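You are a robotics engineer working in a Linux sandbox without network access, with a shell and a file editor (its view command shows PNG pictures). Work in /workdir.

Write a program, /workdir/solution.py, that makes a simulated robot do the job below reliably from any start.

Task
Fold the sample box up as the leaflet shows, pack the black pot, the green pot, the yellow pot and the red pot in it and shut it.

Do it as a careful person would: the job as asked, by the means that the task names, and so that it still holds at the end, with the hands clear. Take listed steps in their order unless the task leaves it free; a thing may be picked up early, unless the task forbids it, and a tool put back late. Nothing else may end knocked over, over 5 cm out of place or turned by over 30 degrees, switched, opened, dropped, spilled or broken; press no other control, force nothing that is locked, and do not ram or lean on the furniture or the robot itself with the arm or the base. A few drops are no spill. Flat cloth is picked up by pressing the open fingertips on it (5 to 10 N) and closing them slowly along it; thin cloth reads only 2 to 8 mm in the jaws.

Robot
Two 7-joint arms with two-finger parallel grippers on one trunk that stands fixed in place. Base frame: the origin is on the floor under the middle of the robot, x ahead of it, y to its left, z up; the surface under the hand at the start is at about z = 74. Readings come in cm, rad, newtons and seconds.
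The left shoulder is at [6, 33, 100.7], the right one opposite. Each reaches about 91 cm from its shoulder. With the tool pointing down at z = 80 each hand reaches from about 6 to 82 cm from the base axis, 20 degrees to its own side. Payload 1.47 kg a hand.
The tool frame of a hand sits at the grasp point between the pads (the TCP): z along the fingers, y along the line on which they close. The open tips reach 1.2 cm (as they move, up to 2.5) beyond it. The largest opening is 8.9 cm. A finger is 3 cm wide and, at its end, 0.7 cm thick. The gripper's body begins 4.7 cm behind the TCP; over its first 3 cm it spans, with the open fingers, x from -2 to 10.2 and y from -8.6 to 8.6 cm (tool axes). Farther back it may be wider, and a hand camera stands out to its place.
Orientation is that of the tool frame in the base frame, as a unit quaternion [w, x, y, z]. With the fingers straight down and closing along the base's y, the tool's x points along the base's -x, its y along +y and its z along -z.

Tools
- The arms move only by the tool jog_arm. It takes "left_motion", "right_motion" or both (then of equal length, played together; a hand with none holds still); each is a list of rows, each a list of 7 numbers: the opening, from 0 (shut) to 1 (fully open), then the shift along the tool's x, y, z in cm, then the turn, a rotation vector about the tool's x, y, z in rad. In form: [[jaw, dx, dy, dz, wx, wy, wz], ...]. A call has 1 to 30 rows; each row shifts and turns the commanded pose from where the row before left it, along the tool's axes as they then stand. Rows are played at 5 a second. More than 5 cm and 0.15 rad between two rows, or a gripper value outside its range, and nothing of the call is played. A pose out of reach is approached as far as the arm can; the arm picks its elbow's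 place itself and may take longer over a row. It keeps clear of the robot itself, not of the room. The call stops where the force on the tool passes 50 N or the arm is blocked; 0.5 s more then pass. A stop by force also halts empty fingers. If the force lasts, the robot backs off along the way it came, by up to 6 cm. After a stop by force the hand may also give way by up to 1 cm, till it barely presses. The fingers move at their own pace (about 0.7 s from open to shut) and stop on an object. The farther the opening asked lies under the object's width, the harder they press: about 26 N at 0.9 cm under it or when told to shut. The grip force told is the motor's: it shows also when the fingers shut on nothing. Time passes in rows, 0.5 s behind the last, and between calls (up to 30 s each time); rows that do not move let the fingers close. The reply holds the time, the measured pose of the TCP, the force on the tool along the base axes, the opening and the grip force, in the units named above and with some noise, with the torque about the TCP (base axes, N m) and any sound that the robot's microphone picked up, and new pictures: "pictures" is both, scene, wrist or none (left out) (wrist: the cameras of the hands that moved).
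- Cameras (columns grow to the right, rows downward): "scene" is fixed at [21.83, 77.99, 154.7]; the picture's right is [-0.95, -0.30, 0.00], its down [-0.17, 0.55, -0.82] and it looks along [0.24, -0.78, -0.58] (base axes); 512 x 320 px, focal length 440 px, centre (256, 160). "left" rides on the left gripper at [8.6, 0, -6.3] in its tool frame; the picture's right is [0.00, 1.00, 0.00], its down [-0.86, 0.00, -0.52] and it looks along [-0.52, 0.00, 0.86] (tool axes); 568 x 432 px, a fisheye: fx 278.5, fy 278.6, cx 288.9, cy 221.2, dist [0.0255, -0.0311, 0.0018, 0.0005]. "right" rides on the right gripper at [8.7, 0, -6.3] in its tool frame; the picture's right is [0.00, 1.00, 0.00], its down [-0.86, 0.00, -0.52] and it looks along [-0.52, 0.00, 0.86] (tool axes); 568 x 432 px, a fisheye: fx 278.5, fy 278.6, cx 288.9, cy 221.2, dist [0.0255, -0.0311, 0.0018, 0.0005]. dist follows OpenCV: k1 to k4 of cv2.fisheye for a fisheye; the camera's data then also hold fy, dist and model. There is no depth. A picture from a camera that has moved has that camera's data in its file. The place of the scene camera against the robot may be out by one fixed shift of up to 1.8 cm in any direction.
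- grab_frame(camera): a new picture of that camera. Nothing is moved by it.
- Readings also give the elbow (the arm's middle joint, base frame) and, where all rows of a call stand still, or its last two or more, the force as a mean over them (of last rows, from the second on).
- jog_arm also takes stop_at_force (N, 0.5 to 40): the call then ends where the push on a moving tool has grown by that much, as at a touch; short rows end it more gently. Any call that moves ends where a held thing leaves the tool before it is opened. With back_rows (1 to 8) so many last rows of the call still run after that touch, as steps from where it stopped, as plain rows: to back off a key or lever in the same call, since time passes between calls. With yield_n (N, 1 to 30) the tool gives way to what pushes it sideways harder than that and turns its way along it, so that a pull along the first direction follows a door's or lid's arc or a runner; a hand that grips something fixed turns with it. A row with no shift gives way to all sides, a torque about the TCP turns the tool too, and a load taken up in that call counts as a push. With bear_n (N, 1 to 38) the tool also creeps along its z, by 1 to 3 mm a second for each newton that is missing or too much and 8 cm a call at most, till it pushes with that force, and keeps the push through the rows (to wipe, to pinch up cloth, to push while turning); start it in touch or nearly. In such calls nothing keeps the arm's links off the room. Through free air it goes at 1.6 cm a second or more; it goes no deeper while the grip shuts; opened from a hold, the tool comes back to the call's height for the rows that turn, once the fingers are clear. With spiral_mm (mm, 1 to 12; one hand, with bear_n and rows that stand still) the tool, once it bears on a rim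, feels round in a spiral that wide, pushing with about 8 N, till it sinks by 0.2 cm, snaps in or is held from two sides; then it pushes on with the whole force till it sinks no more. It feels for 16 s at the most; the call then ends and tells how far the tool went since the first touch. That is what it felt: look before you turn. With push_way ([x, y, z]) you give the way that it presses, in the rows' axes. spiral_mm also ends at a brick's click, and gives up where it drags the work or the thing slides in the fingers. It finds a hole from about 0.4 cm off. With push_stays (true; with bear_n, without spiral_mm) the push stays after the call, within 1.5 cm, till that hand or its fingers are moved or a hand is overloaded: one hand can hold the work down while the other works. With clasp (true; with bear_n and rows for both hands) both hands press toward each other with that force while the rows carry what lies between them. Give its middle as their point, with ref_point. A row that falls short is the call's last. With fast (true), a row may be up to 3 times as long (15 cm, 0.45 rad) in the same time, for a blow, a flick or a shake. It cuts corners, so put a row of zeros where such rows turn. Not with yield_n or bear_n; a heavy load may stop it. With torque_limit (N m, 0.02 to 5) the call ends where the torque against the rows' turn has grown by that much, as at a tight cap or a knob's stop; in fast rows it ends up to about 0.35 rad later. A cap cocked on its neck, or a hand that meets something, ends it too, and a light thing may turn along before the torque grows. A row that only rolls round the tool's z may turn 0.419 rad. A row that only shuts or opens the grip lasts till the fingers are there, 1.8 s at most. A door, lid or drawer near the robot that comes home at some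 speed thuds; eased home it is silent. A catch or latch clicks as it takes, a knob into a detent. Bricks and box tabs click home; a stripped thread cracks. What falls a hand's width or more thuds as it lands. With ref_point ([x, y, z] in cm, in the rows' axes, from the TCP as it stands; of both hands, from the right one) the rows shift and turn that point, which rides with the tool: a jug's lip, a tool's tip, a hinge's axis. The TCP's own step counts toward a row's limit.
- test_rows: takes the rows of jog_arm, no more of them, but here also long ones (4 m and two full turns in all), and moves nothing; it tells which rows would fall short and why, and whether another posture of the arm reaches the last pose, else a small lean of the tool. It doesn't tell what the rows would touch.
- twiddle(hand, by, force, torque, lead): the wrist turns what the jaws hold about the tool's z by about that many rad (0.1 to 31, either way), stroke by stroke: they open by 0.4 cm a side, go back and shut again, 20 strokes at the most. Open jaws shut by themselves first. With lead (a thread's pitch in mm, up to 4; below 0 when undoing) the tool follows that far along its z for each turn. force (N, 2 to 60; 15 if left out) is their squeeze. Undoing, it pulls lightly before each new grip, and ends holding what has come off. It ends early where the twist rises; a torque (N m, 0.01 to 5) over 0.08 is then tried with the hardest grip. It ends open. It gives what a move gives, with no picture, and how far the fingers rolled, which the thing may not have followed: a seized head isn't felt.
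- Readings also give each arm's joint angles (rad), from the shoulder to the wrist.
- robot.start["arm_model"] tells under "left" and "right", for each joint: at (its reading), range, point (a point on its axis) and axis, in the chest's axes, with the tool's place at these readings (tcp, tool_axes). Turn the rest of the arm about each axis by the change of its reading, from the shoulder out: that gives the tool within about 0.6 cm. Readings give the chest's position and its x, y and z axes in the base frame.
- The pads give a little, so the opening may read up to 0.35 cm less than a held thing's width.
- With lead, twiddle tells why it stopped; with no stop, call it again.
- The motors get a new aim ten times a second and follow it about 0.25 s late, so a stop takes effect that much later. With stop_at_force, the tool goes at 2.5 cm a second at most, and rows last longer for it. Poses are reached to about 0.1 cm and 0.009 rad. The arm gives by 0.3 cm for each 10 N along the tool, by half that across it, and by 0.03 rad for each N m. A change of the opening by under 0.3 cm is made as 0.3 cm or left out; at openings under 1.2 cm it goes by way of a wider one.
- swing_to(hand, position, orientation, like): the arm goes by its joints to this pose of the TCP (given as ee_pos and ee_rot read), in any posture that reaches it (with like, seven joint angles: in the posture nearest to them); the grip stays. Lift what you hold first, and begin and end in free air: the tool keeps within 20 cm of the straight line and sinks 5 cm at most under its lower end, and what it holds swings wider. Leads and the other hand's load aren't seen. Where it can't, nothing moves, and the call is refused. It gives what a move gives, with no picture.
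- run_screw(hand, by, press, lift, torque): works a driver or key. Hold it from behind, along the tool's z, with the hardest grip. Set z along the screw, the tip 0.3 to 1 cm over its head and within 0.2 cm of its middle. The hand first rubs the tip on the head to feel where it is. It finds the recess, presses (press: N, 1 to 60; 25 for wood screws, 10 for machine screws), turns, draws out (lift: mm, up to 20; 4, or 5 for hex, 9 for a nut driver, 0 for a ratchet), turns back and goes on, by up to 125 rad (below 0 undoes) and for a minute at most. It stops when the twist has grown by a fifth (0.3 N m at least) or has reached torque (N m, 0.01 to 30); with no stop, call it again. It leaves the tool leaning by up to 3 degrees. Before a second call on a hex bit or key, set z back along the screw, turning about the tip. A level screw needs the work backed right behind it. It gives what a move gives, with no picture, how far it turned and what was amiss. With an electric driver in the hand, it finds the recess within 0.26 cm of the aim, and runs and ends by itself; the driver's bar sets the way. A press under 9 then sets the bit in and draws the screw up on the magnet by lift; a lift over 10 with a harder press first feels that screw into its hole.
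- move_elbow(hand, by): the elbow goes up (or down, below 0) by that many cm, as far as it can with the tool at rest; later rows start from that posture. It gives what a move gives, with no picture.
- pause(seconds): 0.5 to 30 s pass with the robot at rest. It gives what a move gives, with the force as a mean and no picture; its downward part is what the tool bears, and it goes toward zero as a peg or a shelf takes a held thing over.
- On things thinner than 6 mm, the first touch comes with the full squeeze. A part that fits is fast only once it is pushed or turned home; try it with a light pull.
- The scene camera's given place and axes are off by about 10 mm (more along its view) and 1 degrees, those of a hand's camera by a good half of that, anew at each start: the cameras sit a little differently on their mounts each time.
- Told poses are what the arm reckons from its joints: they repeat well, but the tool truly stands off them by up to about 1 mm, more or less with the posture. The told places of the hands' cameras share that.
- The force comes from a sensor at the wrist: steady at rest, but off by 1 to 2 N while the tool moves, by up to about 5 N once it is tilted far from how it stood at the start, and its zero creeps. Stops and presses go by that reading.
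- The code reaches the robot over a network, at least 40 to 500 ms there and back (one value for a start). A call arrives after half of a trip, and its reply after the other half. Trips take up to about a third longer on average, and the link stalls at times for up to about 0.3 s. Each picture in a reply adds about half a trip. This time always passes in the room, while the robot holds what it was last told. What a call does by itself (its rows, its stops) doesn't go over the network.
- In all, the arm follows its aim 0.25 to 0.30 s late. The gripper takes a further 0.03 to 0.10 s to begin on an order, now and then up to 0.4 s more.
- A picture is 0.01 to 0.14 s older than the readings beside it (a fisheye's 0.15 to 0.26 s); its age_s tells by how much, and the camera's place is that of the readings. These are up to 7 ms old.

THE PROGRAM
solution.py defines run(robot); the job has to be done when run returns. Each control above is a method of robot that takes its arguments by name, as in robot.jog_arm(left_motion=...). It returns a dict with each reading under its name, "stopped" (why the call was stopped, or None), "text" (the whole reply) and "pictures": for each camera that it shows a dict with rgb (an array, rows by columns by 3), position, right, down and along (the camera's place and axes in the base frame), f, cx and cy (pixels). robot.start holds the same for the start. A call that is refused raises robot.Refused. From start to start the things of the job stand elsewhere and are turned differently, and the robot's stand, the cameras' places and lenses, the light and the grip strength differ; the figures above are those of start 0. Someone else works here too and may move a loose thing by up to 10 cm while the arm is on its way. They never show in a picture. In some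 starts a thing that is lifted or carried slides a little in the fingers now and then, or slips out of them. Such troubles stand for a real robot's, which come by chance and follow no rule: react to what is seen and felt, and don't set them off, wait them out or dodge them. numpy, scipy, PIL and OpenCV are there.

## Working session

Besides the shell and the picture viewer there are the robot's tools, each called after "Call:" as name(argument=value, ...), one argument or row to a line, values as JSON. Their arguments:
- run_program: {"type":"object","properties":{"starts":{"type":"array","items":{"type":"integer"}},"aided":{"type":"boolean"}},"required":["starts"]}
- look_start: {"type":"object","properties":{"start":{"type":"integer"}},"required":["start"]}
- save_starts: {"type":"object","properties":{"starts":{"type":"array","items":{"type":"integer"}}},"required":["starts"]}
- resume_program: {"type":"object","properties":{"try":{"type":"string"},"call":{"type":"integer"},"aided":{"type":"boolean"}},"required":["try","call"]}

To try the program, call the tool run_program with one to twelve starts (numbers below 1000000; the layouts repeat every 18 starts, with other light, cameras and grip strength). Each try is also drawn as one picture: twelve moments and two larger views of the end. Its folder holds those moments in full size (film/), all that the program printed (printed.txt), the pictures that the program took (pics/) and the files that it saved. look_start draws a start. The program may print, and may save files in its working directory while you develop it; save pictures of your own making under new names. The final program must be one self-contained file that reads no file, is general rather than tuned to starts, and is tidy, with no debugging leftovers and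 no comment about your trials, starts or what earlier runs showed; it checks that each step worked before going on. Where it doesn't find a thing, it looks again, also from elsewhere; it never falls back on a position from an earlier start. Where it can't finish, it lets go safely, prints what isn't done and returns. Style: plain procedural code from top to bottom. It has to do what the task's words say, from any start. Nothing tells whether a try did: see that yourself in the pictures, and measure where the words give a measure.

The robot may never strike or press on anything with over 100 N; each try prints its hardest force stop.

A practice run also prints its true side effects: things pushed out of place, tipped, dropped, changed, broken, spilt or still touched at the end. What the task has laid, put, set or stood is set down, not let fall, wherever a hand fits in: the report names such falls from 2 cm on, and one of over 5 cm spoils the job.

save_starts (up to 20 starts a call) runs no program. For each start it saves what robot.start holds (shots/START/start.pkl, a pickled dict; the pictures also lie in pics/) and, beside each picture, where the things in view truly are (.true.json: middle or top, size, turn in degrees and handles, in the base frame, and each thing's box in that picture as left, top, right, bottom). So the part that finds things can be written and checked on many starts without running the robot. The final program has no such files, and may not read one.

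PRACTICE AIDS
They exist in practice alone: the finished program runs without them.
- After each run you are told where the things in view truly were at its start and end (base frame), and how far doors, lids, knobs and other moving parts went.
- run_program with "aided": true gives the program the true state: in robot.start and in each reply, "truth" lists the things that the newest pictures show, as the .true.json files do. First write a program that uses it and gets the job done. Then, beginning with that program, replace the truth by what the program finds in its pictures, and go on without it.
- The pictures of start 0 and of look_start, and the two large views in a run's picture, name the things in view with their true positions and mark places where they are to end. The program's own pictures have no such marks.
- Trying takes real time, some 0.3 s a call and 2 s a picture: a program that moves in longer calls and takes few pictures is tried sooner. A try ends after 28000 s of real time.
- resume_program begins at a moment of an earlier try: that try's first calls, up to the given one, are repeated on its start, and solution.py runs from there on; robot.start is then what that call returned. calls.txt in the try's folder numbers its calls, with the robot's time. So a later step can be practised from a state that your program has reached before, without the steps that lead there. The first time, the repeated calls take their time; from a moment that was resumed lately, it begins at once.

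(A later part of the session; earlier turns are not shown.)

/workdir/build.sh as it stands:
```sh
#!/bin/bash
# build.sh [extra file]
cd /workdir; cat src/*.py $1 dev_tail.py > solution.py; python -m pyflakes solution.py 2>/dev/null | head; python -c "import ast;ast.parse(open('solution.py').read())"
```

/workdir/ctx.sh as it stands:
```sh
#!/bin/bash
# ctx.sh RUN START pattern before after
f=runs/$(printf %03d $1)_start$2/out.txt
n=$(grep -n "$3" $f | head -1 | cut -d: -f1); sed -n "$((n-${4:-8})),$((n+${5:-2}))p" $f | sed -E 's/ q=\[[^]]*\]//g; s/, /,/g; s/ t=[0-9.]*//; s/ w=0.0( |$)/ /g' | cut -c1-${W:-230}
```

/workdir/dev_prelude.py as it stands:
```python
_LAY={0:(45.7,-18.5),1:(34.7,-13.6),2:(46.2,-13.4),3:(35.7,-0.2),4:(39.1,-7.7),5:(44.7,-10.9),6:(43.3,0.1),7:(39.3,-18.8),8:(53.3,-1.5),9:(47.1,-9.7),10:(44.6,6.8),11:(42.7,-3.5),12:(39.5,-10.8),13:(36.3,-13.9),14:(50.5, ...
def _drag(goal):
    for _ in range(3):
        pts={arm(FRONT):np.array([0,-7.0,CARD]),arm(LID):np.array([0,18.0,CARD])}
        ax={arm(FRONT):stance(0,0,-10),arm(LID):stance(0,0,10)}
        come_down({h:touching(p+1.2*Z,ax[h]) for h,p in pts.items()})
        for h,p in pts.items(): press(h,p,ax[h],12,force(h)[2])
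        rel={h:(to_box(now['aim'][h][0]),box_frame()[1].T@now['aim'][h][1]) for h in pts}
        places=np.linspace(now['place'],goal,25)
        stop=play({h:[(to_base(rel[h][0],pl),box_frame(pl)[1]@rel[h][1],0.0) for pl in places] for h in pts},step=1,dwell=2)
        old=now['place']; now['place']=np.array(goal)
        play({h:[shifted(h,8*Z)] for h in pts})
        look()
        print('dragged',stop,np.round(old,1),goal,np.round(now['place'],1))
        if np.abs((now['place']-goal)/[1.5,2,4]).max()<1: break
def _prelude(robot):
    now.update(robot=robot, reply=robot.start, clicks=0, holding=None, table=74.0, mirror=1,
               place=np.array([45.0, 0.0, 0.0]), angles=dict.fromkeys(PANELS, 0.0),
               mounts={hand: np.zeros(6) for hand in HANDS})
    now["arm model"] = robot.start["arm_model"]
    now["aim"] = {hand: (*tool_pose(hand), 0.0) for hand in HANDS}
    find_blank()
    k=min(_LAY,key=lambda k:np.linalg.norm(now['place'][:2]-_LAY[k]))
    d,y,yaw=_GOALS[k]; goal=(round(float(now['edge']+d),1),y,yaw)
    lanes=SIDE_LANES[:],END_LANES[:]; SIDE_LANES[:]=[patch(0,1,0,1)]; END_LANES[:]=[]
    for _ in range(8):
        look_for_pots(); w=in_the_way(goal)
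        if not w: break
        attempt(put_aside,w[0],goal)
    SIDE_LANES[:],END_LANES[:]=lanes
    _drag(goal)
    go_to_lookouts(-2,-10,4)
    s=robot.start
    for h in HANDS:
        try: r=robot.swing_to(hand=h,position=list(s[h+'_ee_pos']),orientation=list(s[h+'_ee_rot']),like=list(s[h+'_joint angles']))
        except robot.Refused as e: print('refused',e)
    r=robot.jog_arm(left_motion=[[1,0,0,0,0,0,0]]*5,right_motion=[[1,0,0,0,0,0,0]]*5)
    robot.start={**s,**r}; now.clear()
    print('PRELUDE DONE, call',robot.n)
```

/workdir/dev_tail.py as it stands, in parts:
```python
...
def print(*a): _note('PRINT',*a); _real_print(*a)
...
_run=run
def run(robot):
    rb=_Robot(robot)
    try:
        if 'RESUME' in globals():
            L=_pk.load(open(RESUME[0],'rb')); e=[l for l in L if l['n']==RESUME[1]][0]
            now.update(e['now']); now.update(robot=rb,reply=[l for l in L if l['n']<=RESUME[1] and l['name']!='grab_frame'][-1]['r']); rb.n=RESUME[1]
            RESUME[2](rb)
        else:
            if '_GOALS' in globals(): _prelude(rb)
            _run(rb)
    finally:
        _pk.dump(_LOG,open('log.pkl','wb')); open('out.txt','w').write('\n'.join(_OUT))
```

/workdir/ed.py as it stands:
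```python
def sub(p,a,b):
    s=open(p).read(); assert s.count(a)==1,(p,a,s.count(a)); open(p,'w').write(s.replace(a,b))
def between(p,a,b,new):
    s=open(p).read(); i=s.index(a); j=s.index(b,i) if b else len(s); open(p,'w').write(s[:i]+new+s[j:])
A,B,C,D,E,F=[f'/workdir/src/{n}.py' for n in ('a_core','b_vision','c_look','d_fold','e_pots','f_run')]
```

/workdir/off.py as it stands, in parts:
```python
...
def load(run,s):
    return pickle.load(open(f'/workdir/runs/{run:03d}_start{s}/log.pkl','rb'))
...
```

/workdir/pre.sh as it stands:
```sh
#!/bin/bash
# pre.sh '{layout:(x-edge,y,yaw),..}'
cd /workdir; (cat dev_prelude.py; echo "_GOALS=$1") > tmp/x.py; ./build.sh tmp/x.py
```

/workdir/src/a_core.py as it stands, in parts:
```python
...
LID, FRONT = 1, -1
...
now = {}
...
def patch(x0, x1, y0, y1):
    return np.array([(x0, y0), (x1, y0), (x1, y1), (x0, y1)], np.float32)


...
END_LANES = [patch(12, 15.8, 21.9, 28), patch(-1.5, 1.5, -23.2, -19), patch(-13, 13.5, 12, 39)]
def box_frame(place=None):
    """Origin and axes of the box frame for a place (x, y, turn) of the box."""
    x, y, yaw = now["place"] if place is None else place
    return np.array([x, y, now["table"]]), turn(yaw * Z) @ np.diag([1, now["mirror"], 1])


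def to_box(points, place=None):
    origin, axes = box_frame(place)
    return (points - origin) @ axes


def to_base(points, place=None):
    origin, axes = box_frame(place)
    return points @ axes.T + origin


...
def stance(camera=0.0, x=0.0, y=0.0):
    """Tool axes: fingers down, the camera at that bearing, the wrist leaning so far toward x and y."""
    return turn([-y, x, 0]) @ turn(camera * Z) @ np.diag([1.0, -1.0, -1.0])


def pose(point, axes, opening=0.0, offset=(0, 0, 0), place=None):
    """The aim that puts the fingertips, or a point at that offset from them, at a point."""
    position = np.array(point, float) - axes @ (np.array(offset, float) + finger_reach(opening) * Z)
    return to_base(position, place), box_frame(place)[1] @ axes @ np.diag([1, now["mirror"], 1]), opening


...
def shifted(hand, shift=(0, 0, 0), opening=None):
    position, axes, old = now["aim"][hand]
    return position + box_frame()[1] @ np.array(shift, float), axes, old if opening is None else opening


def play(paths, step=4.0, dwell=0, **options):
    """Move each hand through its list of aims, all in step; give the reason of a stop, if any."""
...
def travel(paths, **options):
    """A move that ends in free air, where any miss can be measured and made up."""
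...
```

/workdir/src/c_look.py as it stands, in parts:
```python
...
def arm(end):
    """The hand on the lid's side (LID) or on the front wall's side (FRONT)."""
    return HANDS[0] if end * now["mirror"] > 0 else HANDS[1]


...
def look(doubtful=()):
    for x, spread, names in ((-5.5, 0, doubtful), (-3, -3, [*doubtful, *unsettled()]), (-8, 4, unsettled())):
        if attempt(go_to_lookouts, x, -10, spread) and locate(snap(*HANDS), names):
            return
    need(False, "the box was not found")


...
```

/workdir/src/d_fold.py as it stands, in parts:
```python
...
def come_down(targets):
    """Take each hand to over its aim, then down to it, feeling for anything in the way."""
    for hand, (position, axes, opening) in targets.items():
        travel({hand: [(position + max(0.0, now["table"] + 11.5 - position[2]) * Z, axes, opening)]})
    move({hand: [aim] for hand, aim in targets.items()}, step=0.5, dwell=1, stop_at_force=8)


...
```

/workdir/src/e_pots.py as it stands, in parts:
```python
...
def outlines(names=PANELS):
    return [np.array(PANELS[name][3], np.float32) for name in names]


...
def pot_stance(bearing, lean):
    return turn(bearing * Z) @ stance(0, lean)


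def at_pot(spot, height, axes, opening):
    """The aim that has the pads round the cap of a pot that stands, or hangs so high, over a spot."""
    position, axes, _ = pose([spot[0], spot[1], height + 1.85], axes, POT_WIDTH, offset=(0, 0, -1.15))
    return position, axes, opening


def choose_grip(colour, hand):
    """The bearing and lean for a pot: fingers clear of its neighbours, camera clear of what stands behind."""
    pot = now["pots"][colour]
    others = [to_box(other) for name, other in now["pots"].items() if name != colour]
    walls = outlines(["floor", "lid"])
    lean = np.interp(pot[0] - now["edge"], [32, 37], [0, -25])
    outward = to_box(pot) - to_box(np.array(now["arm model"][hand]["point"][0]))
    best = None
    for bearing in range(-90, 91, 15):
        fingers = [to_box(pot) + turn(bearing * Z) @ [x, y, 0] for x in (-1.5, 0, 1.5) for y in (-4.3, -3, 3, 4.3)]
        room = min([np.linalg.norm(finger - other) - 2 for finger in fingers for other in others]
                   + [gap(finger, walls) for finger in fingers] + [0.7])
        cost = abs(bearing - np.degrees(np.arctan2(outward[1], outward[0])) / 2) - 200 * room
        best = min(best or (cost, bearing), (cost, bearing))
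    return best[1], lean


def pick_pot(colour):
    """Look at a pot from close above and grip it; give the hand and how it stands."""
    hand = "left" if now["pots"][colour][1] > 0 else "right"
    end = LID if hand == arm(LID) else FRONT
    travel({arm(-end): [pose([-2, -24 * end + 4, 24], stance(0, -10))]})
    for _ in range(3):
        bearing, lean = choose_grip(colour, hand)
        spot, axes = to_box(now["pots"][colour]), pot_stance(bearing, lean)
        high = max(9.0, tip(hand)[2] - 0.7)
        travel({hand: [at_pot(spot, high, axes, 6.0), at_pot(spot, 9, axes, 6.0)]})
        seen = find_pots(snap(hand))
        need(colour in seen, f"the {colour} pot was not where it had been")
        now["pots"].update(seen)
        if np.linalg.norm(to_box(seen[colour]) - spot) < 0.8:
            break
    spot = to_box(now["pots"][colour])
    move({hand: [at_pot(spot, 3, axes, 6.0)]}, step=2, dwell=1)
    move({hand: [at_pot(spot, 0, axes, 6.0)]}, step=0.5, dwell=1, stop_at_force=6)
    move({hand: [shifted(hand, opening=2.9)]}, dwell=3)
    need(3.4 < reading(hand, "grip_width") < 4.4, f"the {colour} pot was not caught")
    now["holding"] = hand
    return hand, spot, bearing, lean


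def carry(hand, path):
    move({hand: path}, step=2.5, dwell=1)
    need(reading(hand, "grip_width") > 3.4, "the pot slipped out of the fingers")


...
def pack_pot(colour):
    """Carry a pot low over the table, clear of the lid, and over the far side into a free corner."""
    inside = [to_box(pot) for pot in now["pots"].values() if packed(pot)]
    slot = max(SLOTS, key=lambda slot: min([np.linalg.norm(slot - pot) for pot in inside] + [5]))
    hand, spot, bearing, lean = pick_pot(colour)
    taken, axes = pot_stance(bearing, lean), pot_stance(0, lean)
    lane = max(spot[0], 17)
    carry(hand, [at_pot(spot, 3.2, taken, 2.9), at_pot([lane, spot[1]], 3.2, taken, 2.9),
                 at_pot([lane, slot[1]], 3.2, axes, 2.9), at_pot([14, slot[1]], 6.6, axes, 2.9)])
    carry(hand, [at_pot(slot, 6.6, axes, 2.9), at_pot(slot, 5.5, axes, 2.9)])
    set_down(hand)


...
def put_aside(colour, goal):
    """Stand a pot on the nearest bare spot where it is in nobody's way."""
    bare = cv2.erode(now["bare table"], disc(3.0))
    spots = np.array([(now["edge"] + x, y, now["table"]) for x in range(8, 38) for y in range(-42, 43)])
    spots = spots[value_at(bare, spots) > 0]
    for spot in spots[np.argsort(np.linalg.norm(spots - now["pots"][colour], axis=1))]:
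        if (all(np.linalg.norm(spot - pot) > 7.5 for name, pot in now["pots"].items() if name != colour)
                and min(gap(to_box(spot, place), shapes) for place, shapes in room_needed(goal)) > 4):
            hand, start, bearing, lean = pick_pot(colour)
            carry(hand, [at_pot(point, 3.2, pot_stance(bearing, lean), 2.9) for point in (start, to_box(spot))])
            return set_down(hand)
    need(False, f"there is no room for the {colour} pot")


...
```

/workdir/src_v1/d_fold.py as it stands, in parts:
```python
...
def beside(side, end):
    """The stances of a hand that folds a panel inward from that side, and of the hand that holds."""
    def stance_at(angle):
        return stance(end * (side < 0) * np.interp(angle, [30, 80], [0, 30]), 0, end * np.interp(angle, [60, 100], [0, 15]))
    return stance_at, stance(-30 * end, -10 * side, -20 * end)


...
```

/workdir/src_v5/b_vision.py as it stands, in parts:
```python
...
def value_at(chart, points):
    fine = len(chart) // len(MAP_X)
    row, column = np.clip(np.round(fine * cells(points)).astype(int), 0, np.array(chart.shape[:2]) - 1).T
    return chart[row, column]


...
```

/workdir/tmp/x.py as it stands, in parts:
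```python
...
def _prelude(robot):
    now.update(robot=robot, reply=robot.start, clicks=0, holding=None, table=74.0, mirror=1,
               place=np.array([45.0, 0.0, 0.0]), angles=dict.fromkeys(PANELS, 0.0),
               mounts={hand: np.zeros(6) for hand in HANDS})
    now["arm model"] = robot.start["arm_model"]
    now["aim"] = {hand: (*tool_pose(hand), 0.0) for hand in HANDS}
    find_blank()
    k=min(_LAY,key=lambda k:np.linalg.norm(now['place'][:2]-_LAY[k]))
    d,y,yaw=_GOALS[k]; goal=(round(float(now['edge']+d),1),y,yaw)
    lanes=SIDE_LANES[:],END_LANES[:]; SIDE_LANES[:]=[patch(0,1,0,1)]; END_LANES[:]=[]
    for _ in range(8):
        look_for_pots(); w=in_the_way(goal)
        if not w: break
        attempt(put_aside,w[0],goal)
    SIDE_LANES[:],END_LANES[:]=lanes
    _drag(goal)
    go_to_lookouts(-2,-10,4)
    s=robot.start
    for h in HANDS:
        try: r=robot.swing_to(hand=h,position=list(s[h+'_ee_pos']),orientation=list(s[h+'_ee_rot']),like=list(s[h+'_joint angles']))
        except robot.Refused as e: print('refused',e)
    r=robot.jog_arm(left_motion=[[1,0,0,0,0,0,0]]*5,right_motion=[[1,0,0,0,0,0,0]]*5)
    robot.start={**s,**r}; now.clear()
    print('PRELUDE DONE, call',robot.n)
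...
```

Call:
run_program(
  starts=[346,350,345,342],
  aided=true,
)

```text
start 346: the program ran to its end; ended at 1115 s after 437 calls; force stops 0; side effects: none; picture: runs/076_start346/film.png
truly, at the start (base frame, cm): sample box middle [39.1, -7.7, 74.1], turned -4.0 degrees; black pot middle [57.5, 8.1, 75.2], turned -38.0 degrees; sample box inside top [39.1, -7.5, 74.3], turned -4.0 degrees; green pot middle [49.9, -28.2, 75.2], turned -153.0 degrees; yellow pot middle [56.9, -6.9, 75.2], turned -82.0 degrees; red pot middle [57.3, -14.6, 75.2], turned -52.0 degrees; sample box right front ear middle [49.0, -19.7, 74.1], turned to -0.0 degrees (shut 90.0, open 0.0); sample box inner wall middle [37.9, -24.6, 74.1], turned to -0.0 degrees (shut 90.0, open 0.0); sample box wall top middle [38.1, -21.8, 74.1], turned to -0.0 degrees (shut 90.0, open 0.0); sample box lid middle [40.7, 14.2, 74.1], turned to 0.0 degrees (shut 90.0, open 0.0); sample box front wall middle [38.3, -18.9, 74.1], turned to -0.0 degrees (shut 90.0, open 0.0); sample box back wall middle [39.9, 3.5, 74.1], turned to -0.0 degrees (shut 90.0, open 0.0); sample box left lid wing middle [31.1, 15.2, 74.1], turned to 0.0 degrees (shut 90.0, open 0.0); sample box left back ear middle [29.3, 4.2, 74.1], turned to 0.0 degrees (shut 90.0, open 0.0); sample box right lid wing middle [50.4, 13.8, 74.1], turned to 0.0 degrees (shut 90.0, open 0.0); sample box lid flap middle [41.4, 24.4, 74.1], turned to 0.0 degrees (shut 90.0, open 0.0)
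truly, at the end (base frame, cm): sample box inside top [39.4, -7.7, 74.3], turned -4.0 degrees; sample box wall top middle [38.8, -16.2, 79.3], turned to 87.8 degrees (shut 90.0, open 0.0); sample box front wall middle [38.8, -16.5, 76.7], turned to 89.4 degrees (shut 90.0, open 0.0); sample box inner wall middle [38.9, -15.8, 76.8], turned to 91.4 degrees (shut 90.0, open 0.0); sample box lid flap middle [38.9, -15.4, 76.5], turned to 85.1 degrees (shut 90.0, open 0.0); sample box lid middle [39.4, -7.2, 78.9], turned to 94.6 degrees (shut 90.0, open 0.0); sample box left lid wing middle [31.8, -6.9, 76.9], turned to 93.4 degrees (shut 90.0, open 0.0); sample box left side middle [31.2, -7.3, 76.7], turned to 89.7 degrees (shut 90.0, open 0.0); sample box right lid wing middle [47.0, -7.9, 76.9], turned to 93.4 degrees (shut 90.0, open 0.0); sample box right side middle [47.5, -8.4, 76.7], turned to 89.7 degrees (shut 90.0, open 0.0); sample box back wall middle [40.0, 0.9, 76.7], turned to 87.7 degrees (shut 90.0, open 0.0); sample box leaflet middle [73.0, -4.6, 87.3], turned -94.0 degrees
truly, parts that move: sample box right front ear turns from 90 (shut) to 0 (open) degrees: -0 at the start, -27.7 to 161.1 on the way, 89.6 at the end; sample box inner wall turns from 90 (shut) to 0 (open) degrees: -0 at the start, -0 to 129.1 on the way, 91.4 at the end; sample box wall top turns from 90 (shut) to 0 (open) degrees: -0 at the start, -0.2 to 89.6 on the way, 87.8 at the end; sample box lid turns from 90 (shut) to 0 (open) degrees: 0 at the start, -0.5 to 94.6 on the way, 94.6 at the end; sample box front wall turns from 90 (shut) to 0 (open) degrees: -0 at the start, -0.1 to 90.6 on the way, 89.4 at the end; sample box back wall turns from 90 (shut) to 0 (open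) degrees: -0 at the start, -0.8 to 90.5 on the way, 87.7 at the end; sample box left lid wing turns from 90 (shut) to 0 (open) degrees: 0 at the start, -0.1 to 162.2 on the way, 93.4 at the end; sample box left back ear turns from 90 (shut) to 0 (open) degrees: 0 at the start, -19.7 to 167.1 on the way, 93.5 at the end
dragged None [39.1 -7.9 -4. ] (36.8, 5, -38) [39.  -7.8 -4.1]
dragged None [39.  -7.8 -4.1] (36.8, 5, -38) [39.  -7.8 -4.1]
dragged None [39.  -7.8 -4.1] (36.8, 5, -38) [39.  -7.8 -4.1]
PRELUDE DONE, call 84
The box is folded, packed and shut.

start 350: the program ran to its end; ended at 1127 s after 467 calls; force stops 2, the hardest at 50 N; side effects: none; picture: runs/076_start350/film.png
truly, at the start (base frame, cm): sample box middle [53.3, -1.6, 74.1], turned -5.0 degrees; black pot middle [71.9, 27.8, 75.2], turned 73.0 degrees; sample box inside top [53.3, -1.4, 74.3], turned -5.0 degrees; green pot middle [72.4, 18.6, 75.2], turned 83.0 degrees; yellow pot middle [70.5, 11.5, 75.2], turned -153.0 degrees; red pot middle [72.0, -6.2, 75.2], turned 126.0 degrees; sample box left lid wing middle [45.5, 21.5, 74.1], turned to 0.0 degrees (shut 90.0, open 0.0); sample box lid middle [55.2, 20.3, 74.1], turned to 0.0 degrees (shut 90.0, open 0.0); sample box lid flap middle [56.0, 30.5, 74.1], turned to 0.0 degrees (shut 90.0, open 0.0); sample box left front ear middle [41.7, -11.8, 74.1], turned to -0.0 degrees (shut 90.0, open 0.0); sample box front wall middle [52.3, -12.7, 74.1], turned to -0.0 degrees (shut 90.0, open 0.0); sample box wall top middle [52.1, -15.6, 74.1], turned to -0.0 degrees (shut 90.0, open 0.0); sample box left back ear middle [43.6, 10.5, 74.1], turned to 0.0 degrees (shut 90.0, open 0.0); sample box left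 side middle [42.6, -0.6, 74.1], turned to -0.0 degrees (shut 90.0, open 0.0); sample box inner wall middle [51.8, -18.5, 74.1], turned to -0.0 degrees (shut 90.0, open 0.0); sample box back wall middle [54.2, 9.6, 74.1], turned to -0.0 degrees (shut 90.0, open 0.0)
truly, at the end (base frame, cm): sample box inside top [49.1, -5.9, 74.3], turned 0.0 degrees; sample box wall top middle [49.0, -14.4, 79.3], turned to 87.2 degrees (shut 90.0, open 0.0); sample box front wall middle [49.0, -14.7, 76.7], turned to 89.4 degrees (shut 90.0, open 0.0); sample box inner wall middle [49.0, -14.0, 76.8], turned to 92.0 degrees (shut 90.0, open 0.0); sample box lid flap middle [49.0, -13.5, 76.5], turned to 85.1 degrees (shut 90.0, open 0.0); sample box lid middle [49.1, -5.3, 78.9], turned to 94.6 degrees (shut 90.0, open 0.0); sample box left lid wing middle [41.5, -5.5, 76.9], turned to 92.6 degrees (shut 90.0, open 0.0); sample box left side middle [40.9, -6.0, 76.7], turned to 89.7 degrees (shut 90.0, open 0.0); sample box right lid wing middle [56.6, -5.6, 76.9], turned to 93.6 degrees (shut 90.0, open 0.0); sample box right side middle [57.2, -6.1, 76.7], turned to 89.7 degrees (shut 90.0, open 0.0); sample box back wall middle [49.1, 2.7, 76.7], turned to 87.7 degrees (shut 90.0, open 0.0)
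truly, parts that move: sample box left lid wing turns from 90 (shut) to 0 (open) degrees: 0 at the start, -0.1 to 161.1 on the way, 92.6 at the end; sample box lid turns from 90 (shut) to 0 (open) degrees: 0 at the start, -0.3 to 94.6 on the way, 94.6 at the end; sample box lid flap turns from 90 (shut) to 0 (open) degrees: 0 at the start, 0 to 121.4 on the way, 85.1 at the end; sample box left front ear turns from 90 (shut) to 0 (open) degrees: -0 at the start, -21.5 to 162.7 on the way, 89.6 at the end; sample box front wall turns from 90 (shut) to 0 (open) degrees: -0 at the start, -0.1 to 90.5 on the way, 89.4 at the end; sample box wall top turns from 90 (shut) to 0 (open) degrees: -0 at the start, -0.2 to 88.8 on the way, 87.2 at the end; sample box left back ear turns from 90 (shut) to 0 (open) degrees: 0 at the start, -21.4 to 165 on the way, 92 at the end; sample box left side turns from 90 (shut) to 0 (open) degrees: -0 at the start, -0.1 to 143.8 on the way, 89.7 at the end
dragged stopped in row 5 (left hand): the force on the tool passed its limit at 50 N (the readings are from after the stop); the commanded pose is now the measured one [53.3 -1.7 -4.5] (54.8, -19, -35) [53.2 -2.2 -5.4]
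dragged None [53.2 -2.2 -5.4] (54.8, -19, -35) [53.2 -2.9 -6.4]
dragged stopped in row 8 (left hand): the force on the tool passed its limit at 50 N (the readings are from after the stop); the commanded pose is now the measured one [53.2 -2.9 -6.4] (54.8, -19, -35) [53.2 -4.5 -8.5]
PRELUDE DONE, call 112
pack_pot: a pose was out of reach
The box is folded, packed and shut.

start 345: the program ran to its end; ended at 1019 s after 423 calls; force stops 0; side effects: none; picture: runs/076_start345/film.png
truly, at the start (base frame, cm): sample box middle [35.7, -0.2, 74.1], turned -160.0 degrees; black pot middle [55.9, 1.4, 75.2], turned 150.0 degrees; sample box inside top [35.7, -0.4, 74.3], turned -160.0 degrees; green pot middle [58.6, 11.6, 75.2], turned -14.0 degrees; yellow pot middle [54.5, 21.3, 75.2], turned 19.0 degrees; red pot middle [58.2, -12.2, 75.2], turned 171.0 degrees; sample box lid middle [43.2, -20.8, 74.1], turned to 0.0 degrees (shut 90.0, open 0.0); sample box back wall middle [39.5, -10.8, 74.1], turned to -0.0 degrees (shut 90.0, open 0.0); sample box left lid wing middle [52.4, -17.8, 74.1], turned to 0.0 degrees (shut 90.0, open 0.0); sample box right lid wing middle [34.3, -24.5, 74.1], turned to 0.0 degrees (shut 90.0, open 0.0); sample box left back ear middle [49.6, -7.0, 74.1], turned to 0.0 degrees (shut 90.0, open 0.0); sample box left front ear middle [41.8, 14.0, 74.1], turned to -0.0 degrees (shut 90.0, open 0.0); sample box lid flap middle [46.8, -30.4, 74.1], turned to 0.0 degrees (shut 90.0, open 0.0); sample box right back ear middle [29.5, -14.4, 74.1], turned to 0.0 degrees (shut 90.0, open 0.0); sample box inner wall middle [29.8, 15.7, 74.1], turned to -0.0 degrees (shut 90.0, open 0.0); sample box wall top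 middle [30.8, 13.0, 74.1], turned to -0.0 degrees (shut 90.0, open 0.0)
truly, at the end (base frame, cm): sample box inside top [39.6, 7.9, 74.3], turned -180.0 degrees; sample box wall top middle [39.6, 16.4, 79.3], turned to 86.3 degrees (shut 90.0, open 0.0); sample box front wall middle [39.6, 16.7, 76.7], turned to 89.4 degrees (shut 90.0, open 0.0); sample box inner wall middle [39.6, 16.0, 76.8], turned to 92.9 degrees (shut 90.0, open 0.0); sample box lid flap middle [39.6, 15.5, 76.5], turned to 85.3 degrees (shut 90.0, open 0.0); sample box lid middle [39.6, 7.3, 78.9], turned to 94.5 degrees (shut 90.0, open 0.0); sample box right lid wing middle [32.1, 7.6, 76.9], turned to 94.0 degrees (shut 90.0, open 0.0); sample box right side middle [31.5, 8.0, 76.7], turned to 89.7 degrees (shut 90.0, open 0.0); sample box left lid wing middle [47.2, 7.6, 76.9], turned to 94.0 degrees (shut 90.0, open 0.0); sample box left side middle [47.8, 8.1, 76.7], turned to 89.7 degrees (shut 90.0, open 0.0); sample box back wall middle [39.7, -0.7, 76.7], turned to 87.8 degrees (shut 90.0, open 0.0); sample box leaflet middle [73.8, 9.3, 87.3], turned -90.0 degrees
truly, parts that move: sample box lid turns from 90 (shut) to 0 (open) degrees: 0 at the start, -0.5 to 94.5 on the way, 94.5 at the end; sample box back wall turns from 90 (shut) to 0 (open) degrees: -0 at the start, -0.4 to 90.5 on the way, 87.8 at the end; sample box left lid wing turns from 90 (shut) to 0 (open) degrees: 0 at the start, -0.1 to 163.7 on the way, 94 at the end; sample box right lid wing turns from 90 (shut) to 0 (open) degrees: 0 at the start, -0.1 to 163.7 on the way, 94 at the end; sample box left back ear turns from 90 (shut) to 0 (open) degrees: 0 at the start, -27 to 162.9 on the way, 90.6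 at the end; sample box left front ear turns from 90 (shut) to 0 (open) degrees: -0 at the start, -27 to 162.7 on the way, 89.6 at the end; sample box lid flap turns from 90 (shut) to 0 (open) degrees: 0 at the start, 0 to 124.6 on the way, 85.3 at the end; sample box right back ear turns from 90 (shut) to 0 (open) degrees: 0 at the start, -19.6 to 164.7 on the way, 91.6 at the end
put_aside: the yellow pot was not caught
dragged None [35.7 -0.  20. ] (35.8, 8, -38) [35.7 -0.1 20. ]
dragged None [35.7 -0.1 20. ] (35.8, 8, -38) [35.7 -0.1 20. ]
dragged None [35.7 -0.1 20. ] (35.8, 8, -38) [35.7 -0.1 19.8]
PRELUDE DONE, call 74
The box is folded, packed and shut.

start 342: the program ran to its end; ended at 1168 s after 468 calls; force stops 0; side effects: none; picture: runs/076_start342/film.png
truly, at the start (base frame, cm): sample box middle [45.7, -18.5, 74.1], turned -165.0 degrees; black pot middle [66.4, -24.6, 75.2], turned 146.0 degrees; sample box inside top [45.8, -18.6, 74.3], turned -165.0 degrees; green pot middle [64.5, 5.4, 75.2], turned -21.0 degrees; yellow pot middle [66.0, -0.9, 75.2], turned -92.0 degrees; red pot middle [62.6, -13.9, 75.2], turned -84.0 degrees; sample box back wall middle [48.7, -29.3, 74.1], turned to -0.0 degrees (shut 90.0, open 0.0); sample box right back ear middle [38.3, -32.0, 74.1], turned to 0.0 degrees (shut 90.0, open 0.0); sample box right lid wing middle [42.2, -42.5, 74.1], turned to 0.0 degrees (shut 90.0, open 0.0); sample box lid middle [51.5, -39.6, 74.1], turned to 0.0 degrees (shut 90.0, open 0.0); sample box left lid wing middle [60.9, -37.4, 74.1], turned to 0.0 degrees (shut 90.0, open 0.0); sample box right side middle [35.4, -21.3, 74.1], turned to -0.0 degrees (shut 90.0, open 0.0); sample box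 left back ear middle [59.0, -26.5, 74.1], turned to 0.0 degrees (shut 90.0, open 0.0); sample box inner wall middle [41.3, -2.1, 74.1], turned to -0.0 degrees (shut 90.0, open 0.0); sample box lid flap middle [54.1, -49.5, 74.1], turned to 0.0 degrees (shut 90.0, open 0.0); sample box wall top middle [42.0, -4.8, 74.1], turned to -0.0 degrees (shut 90.0, open 0.0)
truly, at the end (base frame, cm): sample box inside top [44.2, 1.8, 74.3], turned -180.0 degrees; sample box wall top middle [44.2, 10.4, 79.3], turned to 88.2 degrees (shut 90.0, open 0.0); sample box front wall middle [44.2, 10.7, 76.7], turned to 89.4 degrees (shut 90.0, open 0.0); sample box inner wall middle [44.2, 10.0, 76.8], turned to 91.0 degrees (shut 90.0, open 0.0); sample box lid flap middle [44.2, 9.5, 76.5], turned to 85.1 degrees (shut 90.0, open 0.0); sample box lid middle [44.2, 1.3, 78.9], turned to 94.6 degrees (shut 90.0, open 0.0); sample box right lid wing middle [36.7, 1.5, 76.9], turned to 95.7 degrees (shut 90.0, open 0.0); sample box right side middle [36.1, 2.0, 76.7], turned to 89.7 degrees (shut 90.0, open 0.0); sample box left lid wing middle [51.7, 1.6, 76.9], turned to 95.9 degrees (shut 90.0, open 0.0); sample box left side middle [52.4, 2.0, 76.7], turned to 89.7 degrees (shut 90.0, open 0.0); sample box back wall middle [44.2, -6.8, 76.7], turned to 87.7 degrees (shut 90.0, open 0.0)
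truly, parts that move: sample box back wall turns from 90 (shut) to 0 (open) degrees: -0 at the start, -1 to 90.5 on the way, 87.7 at the end; sample box right back ear turns from 90 (shut) to 0 (open) degrees: 0 at the start, -22.7 to 164.2 on the way, 91.6 at the end; sample box right lid wing turns from 90 (shut) to 0 (open) degrees: 0 at the start, -0.1 to 166.1 on the way, 95.7 at the end; sample box lid turns from 90 (shut) to 0 (open) degrees: 0 at the start, -0.2 to 94.6 on the way, 94.6 at the end; sample box left lid wing turns from 90 (shut) to 0 (open) degrees: 0 at the start, -0.1 to 166.6 on the way, 95.9 at the end; sample box right side turns from 90 (shut) to 0 (open) degrees: -0 at the start, -0.1 to 144.3 on the way, 89.7 at the end; sample box left back ear turns from 90 (shut) to 0 (open) degrees: 0 at the start, -24.4 to 164.6 on the way, 91.7 at the end; sample box inner wall turns from 90 (shut) to 0 (open) degrees: -0 at the start, -0 to 131.5 on the way, 91 at the end
dragged None [ 45.8 -18.4  15. ] (48.8, -19, 38) [ 45.7 -18.4  15.1]
dragged None [ 45.7 -18.4  15.1] (48.8, -19, 38) [ 45.8 -18.4  15.2]
dragged None [ 45.8 -18.4  15.2] (48.8, -19, 38) [ 45.8 -18.5  15.2]
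PRELUDE DONE, call 108
put_aside: a pose was out of reach
The box is folded, packed and shut.
```

```bash
cd /workdir && python - <<'E'
s=open('dev_prelude.py').read()
i=s.index('def _drag'); j=s.index('def _prelude')
s=s[:i]+'''def _drag(goal):
    for _ in range(5):
        H={arm(FRONT):(-19.2,stance(0),1),arm(LID):(34.4,stance(0),-1)}
        def at(h,back,z,pl=None):
            y,ax,w=H[h]
            return pose([0,y-w*(0.45+back),z],ax,place=pl)
        come_down({h:at(h,1.0,1.0) for h in H})
        travel({h:[at(h,1.0,0.5),at(h,1.0,0.3),at(h,1.0,0.12)] for h in H})
        play({h:[at(h,0.3,0.12),at(h,-0.1,0.12)] for h in H},step=0.3,dwell=2)
        places=np.linspace(now['place'],goal,40)
        stop=play({h:[at(h,-0.1,0.12,pl) for pl in places] for h in H},step=1,dwell=2)
        old=now['place']
        if not stop: now['place']=np.array(goal)
        play({h:[shifted(h,-H[h][2]*0.5*Y),shifted(h,8*Z-H[h][2]*0.5*Y)] for h in H})
        look()
        print('dragged',(stop or '')[:60],np.round(old,1),goal,np.round(now['place'],1))
        if np.abs((now['place']-goal)/[1.5,2,4]).max()<1: break
'''+s[j:]
s=s.replace("SIDE_LANES[:]=[patch(0,1,0,1)]; END_LANES[:]=[]","SIDE_LANES[:]=[patch(0,1,0,1)]; END_LANES[:]=[patch(-1,1,-20,35)]")
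s=s.replace("    print('PRELUDE DONE, call',robot.n)\n","    print('PRELUDE DONE, call',robot.n)\n    return ok\n").replace("    _drag(goal)\n","    _drag(goal); ok=np.abs((now['place']-goal)/[3,4,8]).max()<1\n")
open('dev_prelude.py','w').write(s)
s=open('/workdir/dev_tail.py').read()
s=s.replace("            if '_GOALS' in globals(): _prelude(rb)\n            _run(rb)\n","            if '_GOALS' not in globals() or _prelude(rb): _run(rb)\n")
open('/workdir/dev_tail.py','w').write(s)
E
for s in 350 342; do W=230 ./ctx.sh 76 $s 'PRINT.*out of reach' 4 1; done; grep -h "out of reach" runs/076_start350/out.txt runs/076_start342/out.txt | sed -E 's/.*##//' | cut -c1-300; ./pre.sh '{4:(17,5,-38),8:(20,-19,-35),3:(16,8,-38),0:(19,-19,38)}'
```

```text
396 pack_pot.pick_pot.move | l tip=[16.75,38.9,4.01] e=[-0.1,-0.0,0.0] F=[-0.3,-0.1,-0.3] w=6.01
397 pack_pot.pick_pot.move | l tip=[16.75,38.95,1.03] e=[-0.1,0.0,0.0] F=[-0.3,-0.2,-0.3] w=6.01
398 pack_pot.pick_pot.move | l tip=[16.76,38.97,0.76] e=[-0.1,0.0,0.1] F=[-0.3,0.4,0.3] w=3.96
399 pack_pot.carry.move | l tip=[16.89,-1.35,3.92] e=[2.9,1.8,-3.4] F=[-0.2,-0.0,-1.3] w=3.96 ## left hand out of reach,approached as far as the arm can: row 20 (row 20: the arm is stretched; short by 1.7 cm and 0.0 rad)
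PRINT pack_pot: a pose was out of reach
400 attempt.let_go.set_down | l tip=[16.92,-1.34,1.33] e=[0.0,0.0,0.0] F=[-0.3,-0.3,-0.8] w=3.96
134 put_aside.pick_pot.move | r tip=[16.22,-14.73,4.06] e=[0.1,-0.1,0.1] F=[-0.0,0.1,-0.2] w=6.0
135 put_aside.pick_pot.move | r tip=[16.23,-14.76,1.06] e=[0.1,-0.0,0.1] F=[-0.2,0.1,-0.1] w=6.0
136 put_aside.pick_pot.move | r tip=[16.23,-14.75,0.75] e=[0.1,-0.0,0.1] F=[-0.1,0.6,0.5] w=3.96
137 put_aside.carry.move | r tip=[24.95,-22.8,3.9] e=[-1.8,-2.8,0.0] F=[-0.1,-0.0,-0.5] w=3.96 ## right hand out of reach,approached as far as the arm can: row 8 (row 8: the arm is stretched; short by 1.2 cm and 0.0 rad)
PRINT put_aside: a pose was out of reach
138 attempt.let_go.set_down | r tip=[24.91,-22.89,2.42] e=[-0.1,0.1,1.1] F=[-0.5,-0.0,0.0] w=3.96 STOP stopped in row 6 (right hand): the force on the tool changed by as much as was asked; the commanded pose now l
 left hand out of reach, approached as far as the arm can: row 20 (row 20: the arm is stretched; short by 1.7 cm and 0.0 rad)
PRINT pack_pot: a pose was out of reach
 left hand out of reach, approached as far as the arm can: row 4 (row 4: the arm is stretched; short by 1.0 cm and 0.0 rad)
 left hand out of reach, approached as far as the arm can: row 2 (row 2: the arm is stretched; short by 0.8 cm and 0.0 rad)
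 left hand out of reach, approached as far as the arm can: row 1 (row 1: the arm is stretched; short by 2.0 cm and 0.0 rad)
 right hand out of reach, approached as far as the arm can: row 8 (row 8: the arm is stretched; short by 1.2 cm and 0.0 rad)
PRINT put_aside: a pose was out of reach
 right hand out of reach, approached as far as the arm can: row 4 (row 4: the arm is stretched; short by 1.7 cm and 0.0 rad)
 right hand out of reach, approached as far as the arm can: row 1 (row 1: the arm would meet the other arm; short by 2.3 cm and 0.0 rad)
```

```bash
cd /workdir && cp -r src src_v6 && python - <<'E'
import pickle
s=pickle.load(open('shots/0/start.pkl','rb')) if __import__('os').path.exists('shots/0/start.pkl') else None
print(s['arm_model']['left']['point'][:3])
exec(open('ed.py').read())
sub(E,'''def choose_grip(colour, hand):
    """The bearing and lean for a pot: fingers clear of its neighbours, camera clear of what stands behind."""
    pot = now["pots"][colour]
    others = [to_box(other) for name, other in now["pots"].items() if name != colour]
    walls = outlines(["floor", "lid"])
    lean = np.interp(pot[0] - now["edge"], [32, 37], [0, -25])
    outward = to_box(pot) - to_box(np.array(now["arm model"][hand]["point"][0]))
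''','''def pot_hand(colour):
    return "left" if now["pots"][colour][1] > 0 else "right"


def from_shoulder(hand, points):
    """The level way from a hand's shoulder to points in the base frame."""
    return (points - now["arm model"][hand]["point"][0]) * [1, 1, 0]


def choose_grip(colour, hand, target):
    """The bearing that keeps the fingers clear of a pot's neighbours, and the lean.

    The wrist leans back to keep the camera clear of what stands behind, and to reach far pots and targets.
    """
    pot = now["pots"][colour]
    others = [to_box(other) for name, other in now["pots"].items() if name != colour]
    walls = outlines(["floor", "lid"])
    stretch = np.linalg.norm(from_shoulder(hand, np.array([pot, target])), axis=1).max()
    lean = np.interp(max(pot[0] - now["edge"] - 32, stretch - 67), [0, 5], [0, -25])
    outward = from_shoulder(hand, pot) @ box_frame()[1]
''')
sub(E,'''def pick_pot(colour):
    """Look at a pot from close above and grip it; give the hand and how it stands."""
    hand = "left" if now["pots"][colour][1] > 0 else "right"
''','''def pick_pot(colour, target):
    """Look at a pot from close above and grip it for the way to a target; give the hand and how it stands."""
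    hand = pot_hand(colour)
''')
sub(E,'choose_grip(colour, hand)\n        spot','choose_grip(colour, hand, target)\n        spot')
sub(E,'''    hand, spot, bearing, lean = pick_pot(colour)
    taken, axes = pot_stance(bearing, lean), pot_stance(0, lean)
    lane = max(spot[0], 17)
    carry(hand, [at_pot(spot, 3.2, taken, 2.9), at_pot([lane, spot[1]], 3.2, taken, 2.9),
                 at_pot([lane, slot[1]], 3.2, axes, 2.9), at_pot([14, slot[1]], 6.6, axes, 2.9)])
''','''    beside = np.array([17, slot[1], 0])
    hand, spot, bearing, lean = pick_pot(colour, to_base(beside))
    taken, axes = pot_stance(bearing, lean), pot_stance(0, lean)
    lane = max(spot[0], beside[0] - 0.12 * lean)
    carry(hand, [at_pot(spot, 3.2, taken, 2.9), at_pot([lane, spot[1]], 3.2, taken, 2.9),
                 at_pot(beside, 3.2, axes, 2.9), at_pot(beside - 3 * X, 6.6, axes, 2.9)])
''')
sub(E,'''    spots = spots[value_at(bare, spots) > 0]
''','''    spots = spots[(value_at(bare, spots) > 0) & (np.linalg.norm(from_shoulder(pot_hand(colour), spots), axis=1) < 75)]
''')
sub(E,'hand, start, bearing, lean = pick_pot(colour)','hand, start, bearing, lean = pick_pot(colour, spot)')
E
awk 'length>120' src/*.py; ./pre.sh '{4:(17,5,-38),8:(20,-19,-35),3:(16,8,-38),0:(19,-19,38)}'
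```

```text
[[6.0, 33.0, 0.0], [6.0, 33.0, 0.0], [1.12, 41.69, 27.55]]
```

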